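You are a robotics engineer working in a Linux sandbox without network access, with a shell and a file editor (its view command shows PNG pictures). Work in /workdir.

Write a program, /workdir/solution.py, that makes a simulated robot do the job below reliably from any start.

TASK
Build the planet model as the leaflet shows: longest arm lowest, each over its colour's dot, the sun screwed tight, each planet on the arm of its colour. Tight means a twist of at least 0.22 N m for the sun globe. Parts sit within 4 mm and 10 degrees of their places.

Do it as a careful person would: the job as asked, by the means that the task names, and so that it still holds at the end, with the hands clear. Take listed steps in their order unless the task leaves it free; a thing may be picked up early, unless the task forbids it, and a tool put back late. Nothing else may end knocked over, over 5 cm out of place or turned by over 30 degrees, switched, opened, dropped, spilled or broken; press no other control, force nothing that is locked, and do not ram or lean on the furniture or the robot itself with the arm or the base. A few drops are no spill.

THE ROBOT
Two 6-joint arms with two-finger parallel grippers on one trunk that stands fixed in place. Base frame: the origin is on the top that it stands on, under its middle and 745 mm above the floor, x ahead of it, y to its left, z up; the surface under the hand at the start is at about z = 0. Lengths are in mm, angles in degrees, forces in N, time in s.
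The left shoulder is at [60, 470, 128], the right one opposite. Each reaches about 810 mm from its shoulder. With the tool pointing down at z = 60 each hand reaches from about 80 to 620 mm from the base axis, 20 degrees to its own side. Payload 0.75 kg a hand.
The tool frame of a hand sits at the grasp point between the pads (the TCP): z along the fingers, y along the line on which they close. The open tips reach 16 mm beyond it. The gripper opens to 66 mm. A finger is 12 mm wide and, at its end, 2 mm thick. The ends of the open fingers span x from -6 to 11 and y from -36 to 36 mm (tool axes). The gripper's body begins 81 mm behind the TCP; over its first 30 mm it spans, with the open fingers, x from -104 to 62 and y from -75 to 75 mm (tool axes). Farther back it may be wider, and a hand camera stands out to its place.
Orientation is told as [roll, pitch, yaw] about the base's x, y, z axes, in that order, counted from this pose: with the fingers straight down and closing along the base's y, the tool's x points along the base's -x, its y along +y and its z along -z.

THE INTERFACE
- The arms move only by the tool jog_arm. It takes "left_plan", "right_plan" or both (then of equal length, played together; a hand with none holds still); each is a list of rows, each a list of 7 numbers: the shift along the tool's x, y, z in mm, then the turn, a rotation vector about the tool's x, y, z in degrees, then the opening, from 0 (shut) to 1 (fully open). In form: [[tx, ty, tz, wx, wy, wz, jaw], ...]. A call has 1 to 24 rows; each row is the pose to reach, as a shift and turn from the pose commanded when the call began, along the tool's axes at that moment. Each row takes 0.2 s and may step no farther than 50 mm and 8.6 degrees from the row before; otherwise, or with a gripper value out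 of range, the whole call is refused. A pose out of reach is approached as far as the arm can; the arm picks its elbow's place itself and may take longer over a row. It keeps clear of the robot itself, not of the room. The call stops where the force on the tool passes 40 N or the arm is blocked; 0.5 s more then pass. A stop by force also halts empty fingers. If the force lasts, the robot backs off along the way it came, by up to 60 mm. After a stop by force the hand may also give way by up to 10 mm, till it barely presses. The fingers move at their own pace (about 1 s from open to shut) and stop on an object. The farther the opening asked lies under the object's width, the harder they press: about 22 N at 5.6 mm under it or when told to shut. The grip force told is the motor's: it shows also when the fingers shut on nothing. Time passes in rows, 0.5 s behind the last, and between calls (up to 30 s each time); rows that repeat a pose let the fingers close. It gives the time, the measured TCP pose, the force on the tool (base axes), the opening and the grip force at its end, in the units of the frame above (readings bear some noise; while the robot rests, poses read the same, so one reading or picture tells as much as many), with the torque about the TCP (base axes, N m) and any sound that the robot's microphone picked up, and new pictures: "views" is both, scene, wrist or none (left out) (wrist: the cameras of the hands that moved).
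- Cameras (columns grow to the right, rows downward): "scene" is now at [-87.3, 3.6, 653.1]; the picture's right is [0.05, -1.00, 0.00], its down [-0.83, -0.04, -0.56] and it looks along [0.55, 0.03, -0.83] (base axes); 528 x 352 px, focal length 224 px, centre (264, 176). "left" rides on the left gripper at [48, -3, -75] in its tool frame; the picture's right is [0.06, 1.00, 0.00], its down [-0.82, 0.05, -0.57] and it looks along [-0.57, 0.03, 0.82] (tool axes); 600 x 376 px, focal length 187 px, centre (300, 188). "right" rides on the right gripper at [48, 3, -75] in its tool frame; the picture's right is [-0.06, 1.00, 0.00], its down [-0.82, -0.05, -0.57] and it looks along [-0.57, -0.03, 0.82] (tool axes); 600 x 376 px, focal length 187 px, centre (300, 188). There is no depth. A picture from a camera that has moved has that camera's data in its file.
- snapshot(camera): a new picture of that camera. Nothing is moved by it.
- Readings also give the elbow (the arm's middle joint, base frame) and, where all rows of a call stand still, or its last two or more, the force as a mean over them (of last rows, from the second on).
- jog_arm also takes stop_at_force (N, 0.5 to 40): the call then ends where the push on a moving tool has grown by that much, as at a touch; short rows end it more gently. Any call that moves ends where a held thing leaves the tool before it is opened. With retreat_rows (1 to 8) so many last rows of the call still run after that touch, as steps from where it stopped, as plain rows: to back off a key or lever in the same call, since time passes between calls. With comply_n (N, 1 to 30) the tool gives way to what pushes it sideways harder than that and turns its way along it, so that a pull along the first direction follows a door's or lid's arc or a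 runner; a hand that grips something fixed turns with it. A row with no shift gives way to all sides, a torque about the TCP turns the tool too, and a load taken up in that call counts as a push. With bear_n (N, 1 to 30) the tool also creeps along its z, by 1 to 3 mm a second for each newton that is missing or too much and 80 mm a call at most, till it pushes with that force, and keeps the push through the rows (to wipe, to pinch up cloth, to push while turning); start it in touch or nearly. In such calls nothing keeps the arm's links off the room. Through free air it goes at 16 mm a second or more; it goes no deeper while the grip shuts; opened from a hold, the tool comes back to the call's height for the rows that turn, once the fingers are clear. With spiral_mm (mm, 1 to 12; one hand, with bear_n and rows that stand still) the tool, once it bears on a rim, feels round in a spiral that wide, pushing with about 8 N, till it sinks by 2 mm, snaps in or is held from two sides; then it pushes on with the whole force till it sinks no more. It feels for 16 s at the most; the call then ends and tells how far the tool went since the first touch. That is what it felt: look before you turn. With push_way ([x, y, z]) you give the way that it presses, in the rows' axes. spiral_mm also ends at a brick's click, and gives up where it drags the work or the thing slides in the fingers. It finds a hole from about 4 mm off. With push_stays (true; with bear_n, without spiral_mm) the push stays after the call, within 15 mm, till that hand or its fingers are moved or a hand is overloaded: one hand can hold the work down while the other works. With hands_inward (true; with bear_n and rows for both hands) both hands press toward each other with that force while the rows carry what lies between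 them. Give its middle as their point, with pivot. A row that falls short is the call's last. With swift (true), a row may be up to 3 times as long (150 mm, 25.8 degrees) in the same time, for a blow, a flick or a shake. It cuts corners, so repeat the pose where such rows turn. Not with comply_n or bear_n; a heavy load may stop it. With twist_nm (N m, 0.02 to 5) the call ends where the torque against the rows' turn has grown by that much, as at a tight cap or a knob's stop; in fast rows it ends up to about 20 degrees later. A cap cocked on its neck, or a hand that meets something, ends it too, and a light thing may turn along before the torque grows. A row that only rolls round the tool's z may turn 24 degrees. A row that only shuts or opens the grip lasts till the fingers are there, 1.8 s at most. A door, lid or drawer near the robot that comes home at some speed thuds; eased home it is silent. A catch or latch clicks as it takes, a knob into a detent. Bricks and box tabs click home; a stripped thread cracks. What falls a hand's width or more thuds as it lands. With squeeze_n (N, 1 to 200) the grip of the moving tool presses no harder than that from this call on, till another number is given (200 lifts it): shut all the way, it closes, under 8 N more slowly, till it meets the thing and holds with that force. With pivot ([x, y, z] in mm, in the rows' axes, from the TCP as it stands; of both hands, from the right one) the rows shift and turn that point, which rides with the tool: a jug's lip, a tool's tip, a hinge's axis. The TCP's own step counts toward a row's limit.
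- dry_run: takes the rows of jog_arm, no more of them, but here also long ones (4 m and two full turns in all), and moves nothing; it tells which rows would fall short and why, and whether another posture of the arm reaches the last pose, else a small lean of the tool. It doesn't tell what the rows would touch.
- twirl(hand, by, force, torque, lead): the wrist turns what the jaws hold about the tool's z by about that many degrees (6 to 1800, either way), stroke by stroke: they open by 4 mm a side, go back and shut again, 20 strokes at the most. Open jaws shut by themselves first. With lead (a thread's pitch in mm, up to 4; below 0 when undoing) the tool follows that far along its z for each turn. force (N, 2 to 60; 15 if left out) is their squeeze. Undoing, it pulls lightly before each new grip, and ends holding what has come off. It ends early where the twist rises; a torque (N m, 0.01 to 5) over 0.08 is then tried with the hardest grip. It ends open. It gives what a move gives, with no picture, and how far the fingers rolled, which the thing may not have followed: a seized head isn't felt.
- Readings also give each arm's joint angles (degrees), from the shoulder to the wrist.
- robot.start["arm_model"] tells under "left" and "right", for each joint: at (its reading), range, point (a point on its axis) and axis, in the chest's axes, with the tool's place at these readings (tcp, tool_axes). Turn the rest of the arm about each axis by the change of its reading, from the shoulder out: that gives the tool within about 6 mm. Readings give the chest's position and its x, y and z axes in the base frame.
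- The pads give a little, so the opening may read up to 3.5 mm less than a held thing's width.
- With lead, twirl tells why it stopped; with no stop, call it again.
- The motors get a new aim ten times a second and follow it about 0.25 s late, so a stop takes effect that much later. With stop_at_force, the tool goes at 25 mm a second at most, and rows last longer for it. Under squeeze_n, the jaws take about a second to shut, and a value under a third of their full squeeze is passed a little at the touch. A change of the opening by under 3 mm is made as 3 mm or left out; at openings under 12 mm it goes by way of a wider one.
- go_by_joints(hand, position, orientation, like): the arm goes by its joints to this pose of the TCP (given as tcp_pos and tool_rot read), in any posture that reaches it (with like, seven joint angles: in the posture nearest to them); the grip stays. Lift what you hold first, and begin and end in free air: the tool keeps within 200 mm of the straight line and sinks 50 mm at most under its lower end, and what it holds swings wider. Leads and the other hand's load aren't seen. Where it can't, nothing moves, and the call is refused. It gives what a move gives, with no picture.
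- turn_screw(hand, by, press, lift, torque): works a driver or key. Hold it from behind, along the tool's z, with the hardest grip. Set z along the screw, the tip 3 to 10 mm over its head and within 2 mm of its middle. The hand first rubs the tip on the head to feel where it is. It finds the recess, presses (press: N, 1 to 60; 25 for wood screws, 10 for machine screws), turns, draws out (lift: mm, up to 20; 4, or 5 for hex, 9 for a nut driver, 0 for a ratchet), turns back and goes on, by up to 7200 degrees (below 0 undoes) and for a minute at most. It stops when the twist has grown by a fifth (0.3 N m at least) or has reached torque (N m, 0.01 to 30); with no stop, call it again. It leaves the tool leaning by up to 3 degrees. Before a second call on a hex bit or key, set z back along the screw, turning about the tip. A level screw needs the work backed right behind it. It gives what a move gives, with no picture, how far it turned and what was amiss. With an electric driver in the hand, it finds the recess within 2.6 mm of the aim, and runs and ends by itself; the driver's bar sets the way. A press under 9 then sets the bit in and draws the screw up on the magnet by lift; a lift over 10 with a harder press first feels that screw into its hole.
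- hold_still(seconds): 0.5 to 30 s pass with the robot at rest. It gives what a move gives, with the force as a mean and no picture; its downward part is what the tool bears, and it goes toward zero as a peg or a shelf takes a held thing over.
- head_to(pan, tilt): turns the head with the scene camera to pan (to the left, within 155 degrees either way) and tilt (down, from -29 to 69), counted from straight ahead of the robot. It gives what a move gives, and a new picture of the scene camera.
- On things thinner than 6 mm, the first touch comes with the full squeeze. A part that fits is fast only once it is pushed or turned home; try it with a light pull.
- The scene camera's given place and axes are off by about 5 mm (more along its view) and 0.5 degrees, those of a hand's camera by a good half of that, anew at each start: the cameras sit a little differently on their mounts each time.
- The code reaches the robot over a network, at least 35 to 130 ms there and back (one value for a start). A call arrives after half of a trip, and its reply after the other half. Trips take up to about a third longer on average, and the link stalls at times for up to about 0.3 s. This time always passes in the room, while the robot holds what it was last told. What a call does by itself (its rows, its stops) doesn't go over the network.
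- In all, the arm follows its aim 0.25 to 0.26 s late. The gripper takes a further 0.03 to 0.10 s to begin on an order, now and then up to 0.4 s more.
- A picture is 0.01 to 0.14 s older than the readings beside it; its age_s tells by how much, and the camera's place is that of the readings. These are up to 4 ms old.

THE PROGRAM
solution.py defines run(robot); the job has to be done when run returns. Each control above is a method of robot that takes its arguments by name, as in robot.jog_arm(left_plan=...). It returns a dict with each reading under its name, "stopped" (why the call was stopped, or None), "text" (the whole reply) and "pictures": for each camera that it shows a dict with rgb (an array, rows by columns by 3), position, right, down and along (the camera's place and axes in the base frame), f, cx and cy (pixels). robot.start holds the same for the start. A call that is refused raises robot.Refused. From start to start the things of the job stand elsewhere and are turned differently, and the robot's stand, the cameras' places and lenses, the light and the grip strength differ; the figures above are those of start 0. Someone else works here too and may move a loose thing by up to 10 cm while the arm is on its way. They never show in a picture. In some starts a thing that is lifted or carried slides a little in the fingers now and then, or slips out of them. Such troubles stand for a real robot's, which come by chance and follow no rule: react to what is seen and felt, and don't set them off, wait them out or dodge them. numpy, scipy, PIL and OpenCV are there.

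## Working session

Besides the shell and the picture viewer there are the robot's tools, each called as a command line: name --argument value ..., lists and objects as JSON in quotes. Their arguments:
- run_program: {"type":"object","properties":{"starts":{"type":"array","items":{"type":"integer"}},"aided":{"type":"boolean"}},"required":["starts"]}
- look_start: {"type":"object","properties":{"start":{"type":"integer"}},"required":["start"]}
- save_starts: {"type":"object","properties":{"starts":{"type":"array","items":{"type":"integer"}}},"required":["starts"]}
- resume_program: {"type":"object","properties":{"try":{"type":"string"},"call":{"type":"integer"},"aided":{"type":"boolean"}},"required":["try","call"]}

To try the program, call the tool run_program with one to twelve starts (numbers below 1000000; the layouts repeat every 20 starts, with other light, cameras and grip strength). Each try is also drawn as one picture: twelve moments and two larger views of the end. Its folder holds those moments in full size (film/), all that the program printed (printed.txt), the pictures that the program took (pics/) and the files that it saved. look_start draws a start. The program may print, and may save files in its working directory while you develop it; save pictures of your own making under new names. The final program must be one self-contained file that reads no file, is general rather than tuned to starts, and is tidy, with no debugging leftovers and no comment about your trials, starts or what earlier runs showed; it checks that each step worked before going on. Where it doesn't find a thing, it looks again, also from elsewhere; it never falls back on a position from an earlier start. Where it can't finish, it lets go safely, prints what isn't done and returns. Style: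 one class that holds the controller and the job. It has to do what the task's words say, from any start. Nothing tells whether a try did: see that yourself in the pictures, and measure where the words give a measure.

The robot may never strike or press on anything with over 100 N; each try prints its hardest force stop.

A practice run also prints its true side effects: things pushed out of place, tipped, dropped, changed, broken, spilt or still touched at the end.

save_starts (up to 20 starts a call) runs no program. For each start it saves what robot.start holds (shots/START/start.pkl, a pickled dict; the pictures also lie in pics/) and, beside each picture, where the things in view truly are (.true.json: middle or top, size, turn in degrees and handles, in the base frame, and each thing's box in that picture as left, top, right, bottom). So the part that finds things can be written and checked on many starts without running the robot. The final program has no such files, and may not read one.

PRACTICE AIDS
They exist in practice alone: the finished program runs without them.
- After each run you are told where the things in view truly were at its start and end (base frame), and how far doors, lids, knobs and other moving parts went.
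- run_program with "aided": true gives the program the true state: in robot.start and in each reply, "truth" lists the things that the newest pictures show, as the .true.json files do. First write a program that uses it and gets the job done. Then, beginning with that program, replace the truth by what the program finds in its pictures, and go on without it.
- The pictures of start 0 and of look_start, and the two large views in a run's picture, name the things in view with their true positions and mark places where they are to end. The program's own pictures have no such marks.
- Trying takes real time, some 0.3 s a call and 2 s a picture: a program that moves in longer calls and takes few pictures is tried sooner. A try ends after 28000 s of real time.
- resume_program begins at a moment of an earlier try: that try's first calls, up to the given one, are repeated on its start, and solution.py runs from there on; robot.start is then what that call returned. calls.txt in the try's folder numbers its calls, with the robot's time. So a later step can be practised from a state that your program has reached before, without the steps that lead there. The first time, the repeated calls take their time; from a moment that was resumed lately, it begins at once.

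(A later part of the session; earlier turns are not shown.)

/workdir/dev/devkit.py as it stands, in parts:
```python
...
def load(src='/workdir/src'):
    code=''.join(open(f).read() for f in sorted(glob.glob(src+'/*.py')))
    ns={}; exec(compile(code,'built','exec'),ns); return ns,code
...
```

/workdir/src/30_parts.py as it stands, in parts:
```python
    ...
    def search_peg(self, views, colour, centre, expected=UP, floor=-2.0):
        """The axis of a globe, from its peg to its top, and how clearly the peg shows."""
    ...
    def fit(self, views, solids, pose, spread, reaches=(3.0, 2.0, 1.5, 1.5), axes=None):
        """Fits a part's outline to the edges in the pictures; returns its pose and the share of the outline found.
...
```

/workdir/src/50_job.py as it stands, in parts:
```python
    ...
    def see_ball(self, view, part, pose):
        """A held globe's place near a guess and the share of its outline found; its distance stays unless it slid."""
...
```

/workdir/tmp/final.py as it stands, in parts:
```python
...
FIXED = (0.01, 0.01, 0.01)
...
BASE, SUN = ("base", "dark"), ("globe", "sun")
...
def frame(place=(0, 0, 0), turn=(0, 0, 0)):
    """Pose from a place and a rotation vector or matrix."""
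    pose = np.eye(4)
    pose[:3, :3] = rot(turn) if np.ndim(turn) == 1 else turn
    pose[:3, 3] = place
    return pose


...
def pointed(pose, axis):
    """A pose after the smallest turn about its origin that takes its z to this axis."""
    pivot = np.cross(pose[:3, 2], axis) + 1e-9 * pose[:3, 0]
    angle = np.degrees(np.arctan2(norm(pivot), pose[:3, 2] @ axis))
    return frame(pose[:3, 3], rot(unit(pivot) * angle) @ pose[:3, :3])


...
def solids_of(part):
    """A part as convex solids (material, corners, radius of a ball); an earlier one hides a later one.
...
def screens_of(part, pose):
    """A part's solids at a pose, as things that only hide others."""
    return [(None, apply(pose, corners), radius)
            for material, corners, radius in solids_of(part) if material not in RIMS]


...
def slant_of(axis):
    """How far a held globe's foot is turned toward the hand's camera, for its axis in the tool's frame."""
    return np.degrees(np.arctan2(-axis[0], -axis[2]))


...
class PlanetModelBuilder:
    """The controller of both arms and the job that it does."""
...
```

```bash
cd /workdir && sed -n 217,353p src/30_parts.py; sed -n 42,56p runs/064_start2046/log.txt | cut -c1-200; python - <<'E'
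import pickle,numpy as np
np.set_printoptions(precision=1,suppress=True)
for n in (57,):
    d=pickle.load(open([f for f in __import__('glob').glob('/workdir/runs/064_start2046/state_*.pkl') if f.endswith(f'_{n}.pkl')][0],'rb'))
    print({k:v for k,v in d['reading'].items() if k.startswith('left')})
E
```

```text
            else:
                shown = np.all([shown] + [distance > 1.2 for distance in outside], 0)
                hulls.append((pixels[:-1], normals))
            last = material
            if material and shown.any():
                yield material, points[shown], normals[side][shown]

    def find_edges(self, view, material, pixels, normals, reach):
        """How far outward from each pixel the material's edge lies, how sure that is, and whether it is in view."""
        steps = np.arange(-reach - 1.5, reach + 1.6, 0.5)
        lines = pixels[:, None] + steps[:, None] * normals[:, None]
        rim = material in RIMS
        tone = self.sample(self.tone(view, "brass" if rim else material), lines)
        colour = self.sample(view["contrasts"], lines)
        change = np.nan_to_num(colour[:, 3:-1] - colour[:, 1:-3])
        slope, linear = norm(change[..., :3], axis=2), norm(change[..., 3:], axis=2)
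        fall = np.nan_to_num(np.maximum(tone[:, :-6], tone[:, 6:]) if rim else tone[:, :-6] - tone[:, 6:])
        peak = (slope[:, 1:-1] >= slope[:, :-2]) & (slope[:, 1:-1] >= slope[:, 2:])
        faint = np.clip(np.nan_to_num(colour[..., 2]).mean(1, keepdims=True) / 3, 0.025, 0.06)
        sure = peak * np.minimum(slope[:, 1:-1] / faint, 1) * np.clip(fall / 0.35, 0, 1)
        best = (sure * np.sqrt(slope[:, 1:-1]) * np.exp(-0.5 * (steps[3:-3] / reach) ** 2)).argmax(1)
        every = np.arange(len(pixels))
        before, here, after = (linear[every, best + i] for i in range(3))
        top = np.clip(best + (after > here) - (before > here), 0, len(steps) - 7)
        before, here, after = (linear[every, top + i] for i in range(3))
        offsets = steps[3:-3][top] + np.clip(0.25 * (before - after) / (before - 2 * here + after - 1e-9), -0.35, 0.35)
        shown = self.sample(view["free"], pixels) > 0.9
        return offsets, sure[every, best] * shown, shown

    def fit(self, views, solids, pose, spread, reaches=(3.0, 2.0, 1.5, 1.5), axes=None):
        """Fits a part's outline to the edges in the pictures; returns its pose and the share of the outline found.

        `spread` is how far it may shift along and turn about its own axes, or those of the pose `axes`.
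        """
        turn = np.kron(np.eye(2), np.eye(3) if axes is None else pose[:3, :3].T @ axes[:3, :3])
        six, stiff, support = np.zeros(6), turn @ np.diag(1 / np.array(spread, float) ** 2) @ turn.T, 0.0
        for reach in reaches:
            rows = []
            for view in views:
                for material, points, normals in self.outline(view, solids, pose @ nudge(six)):
                    pixels = self.project(view, apply(pose @ nudge(six), points))
                    moved = [self.project(view, apply(pose @ nudge(six + step), points)) for step in np.eye(6) * 0.05]
                    slopes = ((moved - pixels) * normals).sum(2).T / 0.05
                    offsets, sure, shown = self.find_edges(view, material, pixels, normals, reach)
                    rows.append(np.c_[slopes, offsets, sure * min(1, 6 / np.sqrt(shown.sum() + 1)), sure, shown])
            if not rows:
                break
            rows, step = np.vstack(rows), np.zeros(6)
            slopes, offsets, weights, sure, shown = rows[:, :6], *rows[:, 6:].T
            for _ in range(6):
                trust = weights / (1 + ((offsets - slopes @ step) / (0.25 * reach)) ** 2) / 0.7 ** 2
                step = np.linalg.solve((slopes.T * trust) @ slopes + stiff, (slopes.T * trust) @ offsets - stiff @ six)
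            six += step
            support = ((abs(offsets - slopes @ step) < 1) & (sure > 0.3)).sum() / (shown.sum() + 10)
        return pose @ nudge(six), support

    def fit_arm(self, views, part, guess):
        """Fits a loose arm; where the outline suits badly, also as it would lie tipped on an edge."""
        middle, spread = frame(UP * HUB_HEIGHT / 2), [3, 3, 3, 5, 5, 3]
        best = self.fit(views, solids_of(part), guess, spread)
        for roll, pitch in ((0, 0), (15, 0), (-15, 0), (0, 8), (0, -8), (32, 0), (-32, 0), (0, 18), (0, -18)):
            if best[1] < 0.74:
                tipped = best[0] @ middle @ frame(turn=[roll, pitch, 0]) @ inv(middle)
                best = max(best, self.fit(views, solids_of(part), tipped, spread), key=lambda fit: fit[1])
        return best

    def fit_globe(self, views, part, centre):
        """Fits a loose globe, upright or lying; where the ringed one suits badly, also in every way it could lie."""
        colour, solids = part[1], solids_of(part)
        best = self.fit(views, solids[:-1], frame(centre), [3, 3, 3, *FIXED])
        centre = best[0][:3, 3]
        ground = DISC_TOP if self.on_disc(centre) else BOARD_TOP * soft(-self.off_board(centre), 6)
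        axis, clear = self.search_peg(views, colour, centre, UP, min(ground, centre[2] - GLOBES[colour]) - 4)
        self.note("peg", colour, axis, clear, centre[2] - GLOBES[colour], ground)
        # a ball that is clear of the ground stands on its peg, unless the peg shows plainly elsewhere
        if axis[2] < 0.87 and clear > np.interp(centre[2] - GLOBES[colour] - ground, [3, 11], [-1, 6]):
            best = self.fit(views, solids, pointed(best[0], axis), [2, 2, 2, 6, 6, 0.01])
        if colour == "yellow" and best[1] < 0.65:
            lies = [self.fit(views, solids, frame(centre, heading(way) * 46), [2, 2, 2, 12, 12, 0.01])
                    for way in range(0, 360, 40)]
            best = max(best, *lies, key=lambda fit: fit[1] + 0.15 * (fit is best))
        return best

    def bar_colour(self, views, colour, pose):
        """How well the bar that leaves an arm's hub has the arm's colour, from 0 to 1."""
        return self.evidence(views, [(colour, apply(pose, np.linspace([19, 0, 2], [49, 0, 2], 12))[None], 1.0)])[0]

    def locate(self, part, views, near=None):
        """Pose of a loose part in these pictures, or None; unless it shows well near a place, it may be anywhere."""
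        search, fit = (self.search_arm, self.fit_arm) if part[0] == "arm" else (self.search_ball, self.fit_globe)
        guesses, best = search(views, part[1], near), (0.0, None)
        top = max([0.5] + [score for _, score in guesses])
        if near is not None and top < 0.7:
            guesses += [guess for guess in search(views, part[1], None) if guess[1] > top + 0.1]
        guesses.sort(key=lambda guess: -guess[1])
        for guess, score in guesses:
            if score < max(0.45, guesses[0][1] - 0.15) or best[0] > score + 0.75:
                break
            pose, support = fit(views, part, guess)
            self.note("located", part, score, support, pose[:3, 3], tilt(pose))
            if support > 0.3 and (part[0] == "globe" or self.bar_colour(views, part[1], pose) > 0.3):
                best = max(best, (score + support, pose), key=lambda pair: pair[0])
        return best[1]

    def on_disc(self, points):
        return norm(points[..., :2] - self.base[:2, 3], axis=-1) < DISC_RADIUS

    def on_post(self, pose):
        return norm(pose[:2, 3] - self.base[:2, 3]) < 8

    def find_arm_board(self):
        """Pose of the arms' board, by the arms that still lie in their places on it; or None."""
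        poses = [self.loose["arm", colour] @ inv(frame([x, y, BOARD_TOP], [0, 0, 180 * (x > 0)]))
                 for colour, (x, y) in SLOTS.items() if ("arm", colour) in self.loose]
        groups = [[other for other in poses if norm(other[:2, 3] - pose[:2, 3]) < 10] for pose in poses]
        agreeing = max(groups, key=len, default=[])
        if len(agreeing) < 3:
            return None
        mean = np.mean(agreeing, 0)
        return frame(mean[:3, 3] * [1, 1, 0], [0, 0, azimuth(mean[:3, 0])])

    def find_globe_board(self, views):
        """Pose of the globes' board, by the dark holes of its empty holders and the globes in the others; or None."""
        def score(trials):
            return self.ball_evidence(views, "holder hole", 3.3, trials, (0.1, 0.4))

        peaks = self.peaks(views, "holder hole", 3.3, [HOLDER_TOP], None, 14)
        holes = [self.climb(score, place, [2, 2, 1.5]) for place in peaks]
        places = [place for place, value in holes if value > 0.4 and abs(place[2] - HOLDER_TOP) < 5]
        places += [pose[:3, 3] for part, pose in self.loose.items() if self.in_holder(part, pose)]
        places, best = np.reshape(places, (-1, 3)) * [1, 1, 0], (2.5, None)
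        for yaw in range(-90, 90):
            for middle in (places[:, None] - HOLDERS @ rot([0, 0, yaw]).T * [1, 1, 0]).reshape(-1, 3):
                pose = frame(middle, [0, 0, yaw])
                misses = norm(apply(pose, HOLDERS)[:, None, :2] - places[:, :2], axis=2).min(1)
                best = max(best, (np.exp(-(misses / 6) ** 2).sum() - 0.002 * abs(yaw), pose), key=lambda pair: pair[0])
        return best[1]
[c38 v29 t110 w100] located ('globe', 'purple') 0.93 0.91 [ 479.24 -202.22   32.16] 0.0
[c38 v29 t110 w101] STATE 38
[c40 v30 t127 w114] base 0.94 [345.79  34.06  -0.47] -82.56 0.06
[c42 v31 t132 w119] base 0.91 [345.69  34.1   -0.  ] -82.53 0.06
[c51 v31 t143 w127] at grip [ 0.05 -0.77  0.19]
[c52 v31 t144 w128] gripped ('base', 'dark') 11.9 12 25.7
[c54 v31 t148 w133] base lifted 7.9 [339.81  39.65  13.77] [0. 0. 0. 0. 0. 0. 0.]
[c57 v31 t154 w138] TROUBLE the left hand was stopped: stopped in row 14 (left hand): the held thing left the tool; the commanded pose is now the measured one
[c57 v31 t154 w138] STATE 57
[c61 v31 t159 w143] TROUBLE the left hand was stopped: stopped in row 1 (left hand): the force on the tool passed its limit at 47 N (the readings are from after the stop); the commanded pose is now th
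[c61 v31 t159 w143] STATE 61
[c65 v32 t167 w150] base 0.92 [312.94   6.69  -0.55] -116.71 0.01
[c65 v32 t167 w150] STATE 65
[c67 v33 t171 w153] base 0.94 [312.84   6.66  -0.5 ] -116.86 0.01
[c69 v34 t175 w159] base 0.9 [312.61   7.02  -0.02] -116.8 0.06
{'left_tcp_pos': [315.0, 24.2, 117.1], 'left_tool_rot': [0.7, -10.2, -119.0], 'left_force': [-3.1, 4.7, -3.9], 'left_ft_torque': [-0.28, -0.1, 0.07], 'left_gripper_width': 0.0, 'left_grasp_force': 20.0, 'left_joint angles': [56.9, 29.1, 0.0, 70.1, 8.9, 75.6, -64.0], 'left_elbow': [167.9, 304.1, 361.0]}
```

```bash
cd /workdir && sed -n 1,75p src/30_parts.py; cat > tmp/f1.py <<'E'
import sys,pickle,json,glob; sys.path.insert(0,'/workdir/dev')
import devkit; ns,_=devkit.load(); globals().update(ns)
from PIL import Image
def ctl(run,call):
    fs=[f for f in glob.glob(f'/workdir/runs/{run}/state_*.pkl') if int(f.split('_')[-1][:-4])<=call]
    d=pickle.load(open(max(fs,key=lambda f:int(f.split('_')[-1][:-4])),'rb'))
    c=PlanetModelBuilder.__new__(PlanetModelBuilder); c.__dict__.update(d); return c
def getv(run,n):
    v=pickle.load(open(f'/workdir/runs/{run}/v/{n:03d}.pkl','rb')); v['image']=v['image'].astype(np.float32); return v
if __name__=='__main__':
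  run='064_start2046'; c=ctl(run,440)
  vs=[getv(run,n) for n in (105,106,110,115,117)]
  for n in (491,512,514,517,529):
    v=getv(run,105); v['image']=np.float32(Image.open(f'runs/063_start2046/pics/{n}_right.png').convert('RGB')); v['n']=-n; vs.append(v)
  for v in vs:
    pose=v['tool']@frame([1.7,0,6.7]); pose,s=c.see_ball(v,SUN,pose); out=[]
    solids=screens_of(SUN,np.eye(4))[:-1]+solids_of(SUN)[-1:]
    for sl in list(range(-160,-70,15))+list(range(25,125,10)):
        ax=v['tool'][:3,:3]@-np.array([np.sin(np.radians(sl)),0,np.cos(np.radians(sl))])
        f,sup=c.fit([v],solids,pointed(pose,ax),[*FIXED,6,6,6],(4,2,1.5,1.2))
        if sup>0.1: out.append(f'{sl}>{slant_of(f[:3,2]@v["tool"][:3,:3]):.0f}:{sup:.2f}')
    ax,cl=c.search_peg([v],'sun',pose[:3,3],v['tool'][:3,:3]@[-1,0,0],-np.inf)
    print(v['n'],round(s,2),'search',round(slant_of(ax@v['tool'][:3,:3])),round(cl,1),' '.join(out))
E
python tmp/f1.py
```

```text
    # ------------------------------------------------------------------ finding the parts

    def prepare(self, view):
        """Adds to a hand's picture its colour measures and the mask of what the fingers leave free."""
        if "free" in view:
            return
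        light = (cv2.GaussianBlur(view["image"], (0, 0), 0.5) + 6) / np.float32(self.white[view["camera"]] + 6)
        logs = np.log(light)
        view["measures"] = logs.mean(2), logs[..., 0] - logs[..., 1], logs[..., 2] - logs[..., 1]
        # contrasts as the eye sees them, to choose an edge, and in linear light, to place it
        opponents = np.float32([[1, 0.5, 0.2], [-1, 0.5, 0.2], [0, -1, 0.2]])
        linear = cv2.GaussianBlur((view["image"] / np.float32(self.white[view["camera"]])) ** 2, (0, 0), 0.5)
        view["contrasts"] = np.dstack([light @ opponents, linear @ opponents])
        view["tones"], (view["free"], view["plain"]) = {}, np.ones((2, *light.shape[:2]), np.float32)
        for side in (-1, 1):
            for piece in (FINGER[:2], FINGER[1:]):
                corners = [[x, side * (view["width"] / 2 + y), z]
                           for z, *spans in piece for x in spans[:2] for y in spans[2:]]
                hull = cv2.convexHull(np.float32(self.project(view, apply(view["tool"], corners))))
                cv2.fillConvexPoly(view["free"], np.int32(hull), 0.0)
        for dot in self.dot_places():
            corners = apply(self.base, dot + circle(DOT_RADIUS + 3))
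            if apply(inv(view["pose"]), corners)[:, 2].min() > 20:
                cv2.fillConvexPoly(view["plain"], np.int32(self.project(view, corners)), 0.0)
        view["free"] = cv2.erode(view["free"], np.ones((5, 5)), borderValue=0)

    def tone(self, view, material):
        """For each pixel, how well its colour suits a material, from 0 to 1."""
        self.prepare(view)
        if material not in view["tones"]:
            view["tones"][material] = np.float32(self.match_colour(view, material))
        return view["tones"][material]

    def match_colour(self, view, material):
        bright, red, blue = view["measures"]
        strength = np.hypot(red, blue)
        if material in HUES:
            hue, spread, least = HUES[material]
            off = wrap(np.degrees(np.arctan2(blue, red)) - hue) / spread
            lit = soft(bright + (2.5 if material == "brass" else 2.1), 0.2)
            tone = np.exp(-0.25 * off ** 4 / (1 + 0.25 * off ** 2)) * soft(strength - least, 0.12) * lit
            return cv2.morphologyEx(np.float32(tone), cv2.MORPH_CLOSE, np.ones((5, 5)))
        if material in MARKINGS:
            tone, *markings = (self.tone(view, colour) for colour in MARKINGS[material])
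            for marking in markings:
                tone = np.maximum(tone, cv2.dilate(tone, np.ones((9, 9))) * marking)
            return cv2.morphologyEx(tone, cv2.MORPH_CLOSE, np.ones((5, 5)))
        if material == "shaded grey":
            return np.maximum(self.tone(view, "grey"), soft(-1.3 - bright, 0.2) * soft(0.3 - strength, 0.05))
        if material.startswith("dot "):
            tone = self.tone(view, material[4:]) if material[4:] in HUES else soft(0.3 - strength, 0.1)
            return soft(bright + 1.3, 0.2) * tone
        if material == "cup hole":
            return soft(cv2.dilate(bright, np.ones((7, 7))) - bright - 0.5, 0.2)
        if material == "holder hole":
            around = cv2.morphologyEx(bright, cv2.MORPH_CLOSE, cv2.getStructuringElement(cv2.MORPH_ELLIPSE, (9, 9)))
            wooden = soft(around + 1.0, 0.15) * soft(cv2.blur(red - blue, (11, 11)) - 0.2, 0.08)
            return soft(around - bright - 0.55, 0.15) * wooden
        # white and grey are told from pale wood by being bluer than the wood around them
        paler = blue - 0.35 * bright
        wood = np.float32((abs(paler + 0.16) < 0.13) & (bright > -0.9) & (red > 0.03) & (red < 0.25))
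        paler -= (cv2.blur(paler * wood, (41, 41)) - 0.16 * 0.05) / (cv2.blur(wood, (41, 41)) + 0.05)
        neutral = soft(0.19 - strength, 0.04)
        if material == "white":
            return neutral * soft(bright + 0.5, 0.12) * soft(paler - 0.07, 0.03)
        return neutral * soft(-0.3 - bright, 0.1) * soft(bright + 1.6, 0.2) * soft(paler - 0.2, 0.06)

    def probe(self, view, material, points):
        """How well the picture suits a material at these points of the room, and whether it shows them."""
        tone = self.tone(view, material)
        pixels = np.nan_to_num(self.project(view, points))
        column, row = (np.clip(pixels[..., i] + 0.5, 0, tone.shape[1 - i] - 1).astype(int) for i in (0, 1))
        return tone[row, column], view["free"][row, column] * view["plain"][row, column]

    def evidence(self, views, groups):
105 0.64 search 67 4.7 25>32:0.20 35>38:0.33 45>42:0.34 55>50:0.30 65>56:0.20 115>119:0.20
106 0.65 search 51 4.0 25>29:0.18 35>38:0.33 45>41:0.28 55>50:0.20 65>62:0.14 75>73:0.14 115>121:0.89
110 0.73 search 94 4.2 25>28:0.17 35>38:0.22 45>48:0.24 55>61:0.52 65>63:0.58 75>78:0.26 85>92:0.52 95>92:0.52 105>108:0.46 115>109:0.46
115 0.76 search 55 4.4 25>36:0.86 35>36:0.86 45>36:0.86 55>55:0.17 65>65:0.15 75>75:0.13 85>85:0.13 95>95:0.12 105>105:0.12
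117 0.63 search 55 4.4 25>36:0.71 35>36:0.71 45>36:0.67 55>54:0.20 65>66:0.16 75>75:0.16 85>84:0.14 95>95:0.15 105>105:0.19 115>110:0.16
-491 0.73 search -132 3.4 -160>-165:0.39 -145>-148:0.23 -130>-138:0.17 -115>-118:0.53 -85>-86:0.11
-512 0.65 search 78 4.5 25>30:0.19 35>38:0.22 45>49:0.39 55>56:0.21 65>55:0.20 75>85:0.23 85>84:0.58 95>84:0.44 105>118:0.25 115>114:0.23
-514 0.46 search 73 4.3 -100>-99:0.19 25>30:0.22 35>42:0.32 45>46:0.33 55>55:0.45 65>64:0.12 85>85:0.12 105>114:0.33 115>116:0.34
-517 0.48 search 83 4.3 -160>-150:0.13 -145>-148:0.30 -130>-139:0.30 -115>-117:0.34 -85>-86:0.26 25>32:0.23 35>39:0.26 45>51:0.34 55>58:0.23 65>60:0.21 75>78:0.14 85>87:0.62 95>90:0.18 105>111:0.36 115>111:0.22
-529 0.48 search 83 4.4 -160>-159:0.13 -145>-143:0.29 -130>-132:0.12 -115>-112:0.25 -85>-84:0.22 25>33:0.22 35>35:0.22 45>51:0.27 55>56:0.18 65>59:0.18 75>81:0.26 85>88:0.24 95>88:0.23 105>110:0.16 115>113:0.16
```

```bash
cd /workdir && ls && wc -l src/*.py && cat src/50_job.py
```

```text
data
dev
g.sh
lg.sh
mont.py
pics
runs
shots
solution.py
src
start0
tmp
   270 src/00_head.py
   286 src/10_motion.py
   233 src/20_camera.py
   353 src/30_parts.py
   317 src/40_plan.py
   310 src/50_job.py
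    68 src/60_mount.py
   170 src/70_globes.py
   168 src/80_main.py
  2175 total
    # ------------------------------------------------------------------ looking around

    def survey(self, hand):
        """Pictures of the hand's side of the table."""
        self.grip(hand, 66)
        side, views = np.sign(SHOULDER[hand][1]), []
        for x, y in ((400, 400), (400, 190), (270, 190), (140, 190), (170, 360), (270, 400)):
            for lean in (0, 15, 30):
                pose = frame([x, side * y, 220], tool_turn(0, lean))
                if self.posture(hand, pose) is not None:
                    views.append(self.travel(hand, pose, look=True))
                    break
        return views

    def take_stock(self, views, parts):
        """Notes where these parts lie, as far as the pictures show them."""
        for view in views:
            self.place_view(view)
        for part in parts:
            pose = self.locate(part, views)
            if pose is not None:
                self.loose[part] = pose
            for view in views:
                view["tones"] = {material: tone for material, tone in view["tones"].items() if material == "brass"}

    def aimed_at(self, hand, place, direction, slant, distance):
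        """A reachable pose from which the hand's camera sees a place between the fingers, or None."""
        for tip in (0, 10, -10, 20, 30):
            for farther in (0, 30, 60):
                turn = tool_turn(direction, slant + tip - 24)
                sight = UP * np.cos(np.radians(slant + tip)) - heading(direction) * np.sin(np.radians(slant + tip))
                pose = frame(place + sight * (distance + farther) - turn @ self.mount[hand][:3, 3], turn)
                if self.room(hand, pose, self.obstacles()) > 20 and self.permitted(hand, pose, 66):
                    return pose
        return None

    def look_at(self, hand, place, turns=(45, -45), slant=28, distance=175):
        """Pictures of a place from several sides; after each failure, from other ones."""
        outward, views = azimuth(place - SHOULDER[hand]) + (0, 15, -15, 30, -30)[self.failures % 5], []
        for turn in turns:
            for share in (1, 0.6, 0.2, 1.6, 2.4, 3.2):
                pose = self.aimed_at(hand, place, outward + turn * share, slant, distance + 4 * self.failures)
                if pose is None:
                    continue
                if all(norm((pose @ self.mount[hand] - view["pose"])[:3, 3]) > 50 for view in views):
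                    views.append(self.travel(hand, pose, look=True))
                    break
        return views

    @staticmethod
    def nearest_hands(place):
        return sorted(SHOULDER, key=lambda hand: norm(place[:2] - SHOULDER[hand][:2]))

    def use(self, hand):
        """Clears the way for a hand by parking the other one."""
        other = next(name for name in SHOULDER if name != hand)
        if abs(self.tool(other)[1, 3]) < 400 or self.tool(other)[2, 3] < 250:
            self.park(other)
        return hand

    def search_for(self, part):
        """Looks for a part that isn't where it was, on its own side of the table and then on the other."""
        for hand in sorted(SHOULDER, key=lambda hand: hand != HANDS[part[0]]):
            wanted = [other for other in PARTS if other == part or HANDS[other[0]] == hand]
            self.take_stock(self.survey(self.use(hand)), [other for other in wanted if other not in self.mounted])
            if part in self.loose:
                return
        raise Trouble(f"{name_of(part)} is nowhere to be seen")

    def find_base(self):
        """Rough pose of the base, from the head's camera."""
        for pan, pitch in ((0, 56), (20, 62), (-20, 62), (0, 69), (0, 45)):
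            self.reading = {**self.reading, **self.robot.head_to(pan=pan, tilt=pitch)}
            base = self.search_base(self.view("scene"), TABLE_MIDDLE, 230)
            if base is not None:
                self.base = base
                return
        raise Trouble("the base is nowhere to be seen")

    def fit_base(self, view, guess):
        """The base's pose near a guess, by what shows of its dots, and the share of their outlines that was found."""
        hand, parts = view["camera"], dict(self.mounted)
        if hand in self.held:
            parts[self.held[hand][0]] = inv(guess) @ view["tool"] @ self.held[hand][1]
        screens = [solid for part, pose in parts.items() for solid in screens_of(part, pose)]
        level = frame(guess[:3, 3] * [1, 1, 0], [0, 0, azimuth(guess[:3, 0])])
        return self.fit([view], screens + solids_of(BASE), level, [4, 4, 1.5, 0.3, 0.3, 3], (6, 4, 2.5, 1.5, 1.5))

    def update_base(self, view, needed=True):
        """Measures the base in a hand's picture; returns how far it was from where it was thought to be."""
        pose, support = self.fit_base(view, self.base)
        if support < 0.45:
            rough = self.search_base(view, self.base[:3, 3], 140)
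            if rough is not None:
                pose, support = max((pose, support + 0.1), self.fit_base(view, rough), key=lambda fit: fit[1])
        self.note("base", support, pose[:3, 3], azimuth(pose[:3, 0]), tilt(pose))
        if support < 0.45 and not needed:
            return 0.0
        if support < 0.4:
            self.lost_base = True
            raise Trouble("the base's dots don't show")
        moved, self.base, self.lost_base = norm(pose[:2, 3] - self.base[:2, 3]), pose, False
        return moved

    def look_at_base(self, hand):
        for turn in (0, 50, -50):
            try:
                for view in self.look_at(hand, self.base[:3, 3] + UP * DISC_TOP, [turn], 20, 250):
                    self.update_base(view)
                    return view
            except Trouble:
                self.park(hand)
                self.find_base()
        raise Trouble("the base can't be measured")

    # ------------------------------------------------------------------ taking and putting down

    def approach(self, hand, part, tool):
        """Goes to just before a grip, which counts as failed until the fingers hold; returns the hand's picture."""
        self.failed_grips.append((part, tool))
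        self.travel(hand, backed(tool, 45))
        return self.look(hand)

    def close_on(self, hand, part, pose, tool, width):
        """Moves in from just before a grip, closes the fingers and checks that they hold the part."""
        self.glide(hand, backed(tool, 22), 12)
        self.settle(hand, backed(tool, 22), (0, 0, 12), 0.7, 3.0, 2.0, 3)
        self.glide(hand, tool, 6, rest=1)
        short = (inv(self.tool(hand)) @ tool)[2, 3]
        if short < 4:
            self.settle(hand, tool, (0, 0, 12), 0.5, 0.8, 1.5, 3)
            short = (inv(self.tool(hand)) @ tool)[2, 3]
        self.note("at grip", (inv(self.tool(hand)) @ tool)[:3, 3])
        if short > 2.5:
            raise Trouble(f"the fingers can't get down to {name_of(part)}")
        grip = inv(self.tool(hand)) @ pose
        reached = self.grip(hand, 0)
        self.note("gripped", part, reached, width, self.reading[hand + "_grasp_force"])
        if not (2 * GLOBES[part[1]] if part[0] == "globe" else width) - 4.0 < reached < width + 4.5:
            raise Trouble(f"the fingers missed {name_of(part)}")
        self.failed_grips.pop()
        self.held[hand], self.unseen = (part, frame([0, -grip[1, 3], 0]) @ grip if part[0] == "globe" else grip), 0

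    def pick(self, hand, part, views, tool, width, opening):
        """Takes a loose part and lifts it."""
        before = self.loose[part]
        views = views + [self.approach(hand, part, tool)]
        near, support = self.fit(views[-1:], solids_of(part), before, [3, 3, 1, 2, 2, 2], (5, 3, 2))
        if support < 0.25 or norm(near[:3, 3] - before[:3, 3]) > 6:
            raise Trouble(f"{name_of(part)} is no longer where it was")
        solids, turning = (solids_of(part), (1.5, 1.5, 1.5)) if part[0] == "arm" else (solids_of(part)[:-1], FIXED)
        pose = self.fit(views + views[-1:], solids, before, [2, 2, 2, *turning], (2, 1.5))[0]
        self.note("pick", part, before[:3, 3], near[:3, 3], pose[:3, 3], support, tilt(pose))
        self.loose[part] = pose
        self.grip(hand, opening)
        self.close_on(hand, part, pose, pose @ inv(before) @ tool, width)
        self.glide(hand, raised(self.tool(hand), max(16, (POST_TOP + 10 - pose[2, 3]) * self.on_post(pose))), 4)
        self.follow(hand, self.swing(hand, self.joints(hand), self.above(hand, self.joints(hand), 40)), rest=1)
        self.see_held(hand, self.look(hand))

    def see_arm(self, view, part, pose):
        """A held arm's pose near a guess, or as it may have slid from there, and the share of its outline found."""
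        solids, spread, reaches = solids_of(part), [2, 1, 2, 0.7, 4, 1.5], (3, 2, 1.5, 1.2)
        fits = [self.fit([view], solids, pose, spread, reaches, view["tool"])]
        if fits[0][1] < 0.53:
            pivot = view["tool"] @ frame([0, 0, 13])
            for (x, z), slip in product(((0, 0), (-3.5, 0), (3.5, 0), (0, 3.5)), (0, -9, 9, -20, 20, -33, 33)):
                slid = pivot @ frame([x, 0, z], [0, slip, 0]) @ inv(pivot) @ pose
                fits.append(self.fit([view], solids, slid, spread, (4, *reaches), view["tool"]))
        return max(fits, key=lambda fit: max(fit[1] + 0.22, 0.55) if fit is fits[0] else fit[1])

    def see_ball(self, view, part, pose):
        """A held globe's place near a guess and the share of its outline found; its distance stays unless it slid."""
        sight = pointed(pose, unit(pose[:3, 3] - view["pose"][:3, 3]))
        body = [("shaded grey" if skin == "grey" else skin, *shape) for skin, *shape in solids_of(part)[:-1]]
        turning = (4, 4, 4) if part[1] == "yellow" else FIXED
        found, support = self.fit([view], body, pose, [2, 2, 0.03, *turning], (3, 2, 1.5), sight)
        if support < 0.45 or norm(found[:3, 3] - pose[:3, 3]) > 0.7:
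            slid = self.fit([view], body, pose, [4, 4, 2, *turning], (12, 8, 5, 3, 1.5, 1.5), sight)
            return slid if slid[1] > support - 0.02 else (found, support)
        return found, support

    def see_foot(self, view, part, pose):
        """A held globe's pose, turned to suit its peg or neck in the picture; None if that doesn't show."""
        solids, best = screens_of(part, np.eye(4))[:-1] + solids_of(part)[-1:], (None, 0.3)
        for searched in (False, True):
            if searched:
                axis, clear = self.search_peg([view], part[1], pose[:3, 3], pose[:3, 2], -np.inf)
                pose = pointed(pose, axis) if clear > 1 else pose
            found = self.fit([view], solids, pose, [*FIXED, 6, 6, 6], (4, 2, 1.5, 1.2))
            best = max(best, found, key=lambda fit: fit[1])
            if best[1] > 0.42:
                break
        self.note("foot", searched, best[1])
        return best[0]

    def see_held(self, hand, view):
        """Measures how the hand holds its part; returns how far the part has turned in the fingers."""
        part, before = self.held[hand]
        if self.opening(hand) < 4:
            raise Trouble(f"{name_of(part)} has slipped out of the fingers")
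        pose, support = (self.see_arm if part[0] == "arm" else self.see_ball)(view, part, view["tool"] @ before)
        if support < 0.25:
            pose = None
        elif part[0] == "globe":
            pose = self.see_foot(view, part, pose)
        self.unseen = self.unseen + 1 if pose is None else 0
        grip = before if pose is None else inv(view["tool"]) @ pose
        self.note("held", part, grip[:3, 3], grip[:3, 2], azimuth(grip[:3, 0]), support, self.opening(hand), self.unseen)
        self.held[hand] = (part, grip)
        return norm(rotvec(inv(before) @ grip))

    def check_held(self, hand, view, allowed):
        """Measures the held part and objects if it doesn't show or has turned by more than is allowed."""
        if self.see_held(hand, view) > allowed or self.unseen > 1:
            raise Trouble(f"{name_of(self.held[hand][0])} has moved in the fingers")

    def unhold(self, hand):
        """Notes that the hand's part, if it has one, stays where it is now."""
        if hand in self.held:
            part, grip = self.held.pop(hand)
            if part == BASE:
                self.base, self.lost_base = self.tool(hand) @ grip, True
            else:
                self.loose[part] = self.tool(hand) @ grip

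    def let_go(self, hand, spare=10):
        """Opens the fingers a little and draws the hand back along them."""
        self.unhold(hand)
        self.grip(hand, self.opening(hand) + spare)
        for distance in (40, 25, 12):
            if self.posture(hand, backed(self.tool(hand), distance), 1.0) is not None:
                self.glide(hand, backed(self.tool(hand), distance), 7)
                break

    def put_down(self, hand):
        """Lays the held part on a free place of the table."""
        part, grip = self.held[hand]
        if part[0] == "globe" and self.unseen > 1 and self.foot_shows(part[1], grip[:3, 2]):
            # a foot that ought to show, and doesn't, is behind its ball
            grip = pointed(grip, unit(self.mount[hand][:3, 3] - grip[:3, 3]))
            self.held[hand] = (part, grip)
        poses = (self.resting(hand, part, grip, self.opening(hand), useful) for useful in (True, False))
        pose = next((pose for pose in poses if pose is not None), None)
        if pose is None:
            raise Trouble(f"there is no place to put {name_of(part)} down")
        tool = pose @ inv(grip)
        self.see_held(hand, self.travel(hand, raised(tool, 45), look=True))
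        grip = self.held[hand][1]
        tool = raised(tool, lowest(part, pose) - lowest(part, tool @ grip))
        self.glide(hand, raised(tool, 9), 8, rest=1)
        for level in (1.5, -7):
            self.glide(hand, raised(tool, level), 2, rest=1)
            if self.tool(hand)[2, 3] - tool[2, 3] > level + 1.8:
                break
        self.note("put down", part, (self.tool(hand) @ grip)[:3, 3], tilt(self.tool(hand) @ grip))
        self.glide(hand, raised(self.tool(hand), 0.3), 2)
        self.let_go(hand, 12)

    def move_base(self):
        """Brings the base to a place where both hands can work on it."""
        for hand in self.nearest_hands(self.base[:3, 3]):
            if hand in self.held:
                continue
            self.grip(self.use(hand), 66)
            self.look_at_base(hand)
            for stand, (tool, width, opening) in product(self.good_stands(), self.picks(hand, BASE, True)):
                change, grip = inv(self.base) @ stand, inv(tool) @ self.base
                way = [raised(self.base @ frame(change[:3, 3] * share, rotvec(change) * share) @ inv(grip), 30)
                       for share in np.linspace(0, 1, 7)]
                angles = [self.posture(hand, pose, 4.0) for pose in way + [backed(stand @ inv(grip), 40)]]
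                if all(each is not None for each in angles) and abs(np.diff(angles, axis=0)).max() < 60:
                    return self.shift_base(hand, tool, width, opening, way)
        raise Trouble("the base is out of reach")

    def shift_base(self, hand, tool, width, opening, way):
        """Takes hold of the base and brings it to the end of a way: carried if it has to turn, otherwise slid."""
        before = self.base
        if self.update_base(self.approach(hand, BASE, tool)) > 8:
            raise Trouble("the base has been moved")
        self.grip(hand, opening)
        self.close_on(hand, BASE, self.base, self.base @ inv(before) @ tool, width)
        self.tight = False
        if norm(rotvec(inv(way[0]) @ way[-1])) > 12:
            self.carry_base(hand, way)
        goal = raised(way[-1], self.tool(hand)[2, 3] - way[-1][2, 3])
        if norm((goal - self.tool(hand))[:3, 3]) > 5:
            self.glide(hand, goal, 3, rest=2)
            self.note("base slid", (self.tool(hand) @ self.held[hand][1])[:3, 3], self.reading[hand + "_force"])
        self.let_go(hand, 16)
        self.grip(hand, 66)
        self.look_at_base(hand)
        self.leeway = np.clip(self.overreach(self.base).max() + 5, 24, self.leeway + 10)

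    def carry_base(self, hand, way):
        """Lifts the held base just clear of the table, follows a way of tool poses and sets it down.

        The shoulder can't rise under that weight, so the way is kept from leading toward it.
        """
        grip, wrists = self.held[hand][1], np.array([wrist_of(hand, pose) * [1, 1, 0] for pose in way])
        shifts = unit(wrists) * np.maximum.accumulate(norm(wrists, axis=1))[:, None] - wrists
        way = [frame(shift) @ pose for shift, pose in zip(shifts, way)]
        self.follow(hand, np.linspace(self.joints(hand), self.needed_posture(hand, way[0]), 6)[1:], rest=2)
        more = np.clip(16 - (self.tool(hand) @ grip)[2, 3], 0, 20)
        path = [self.above(hand, self.needed_posture(hand, pose), more) for pose in way]
        self.follow(hand, np.linspace(self.joints(hand), path[0], 4)[1:])
        self.note("base lifted", more, (self.tool(hand) @ grip)[:3, 3], norm(shifts, axis=1))
        self.follow(hand, np.vstack([np.linspace(start, end, 5)[1:] for start, end in zip(path, path[1:])]), rest=2)
        self.note("base carried", (self.tool(hand) @ grip)[:3, 3], self.reading[hand + "_force"])
        self.follow(hand, np.linspace(path[-1], self.needed_posture(hand, raised(way[-1], -30), 0.0), 8)[1:], rest=2)
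```

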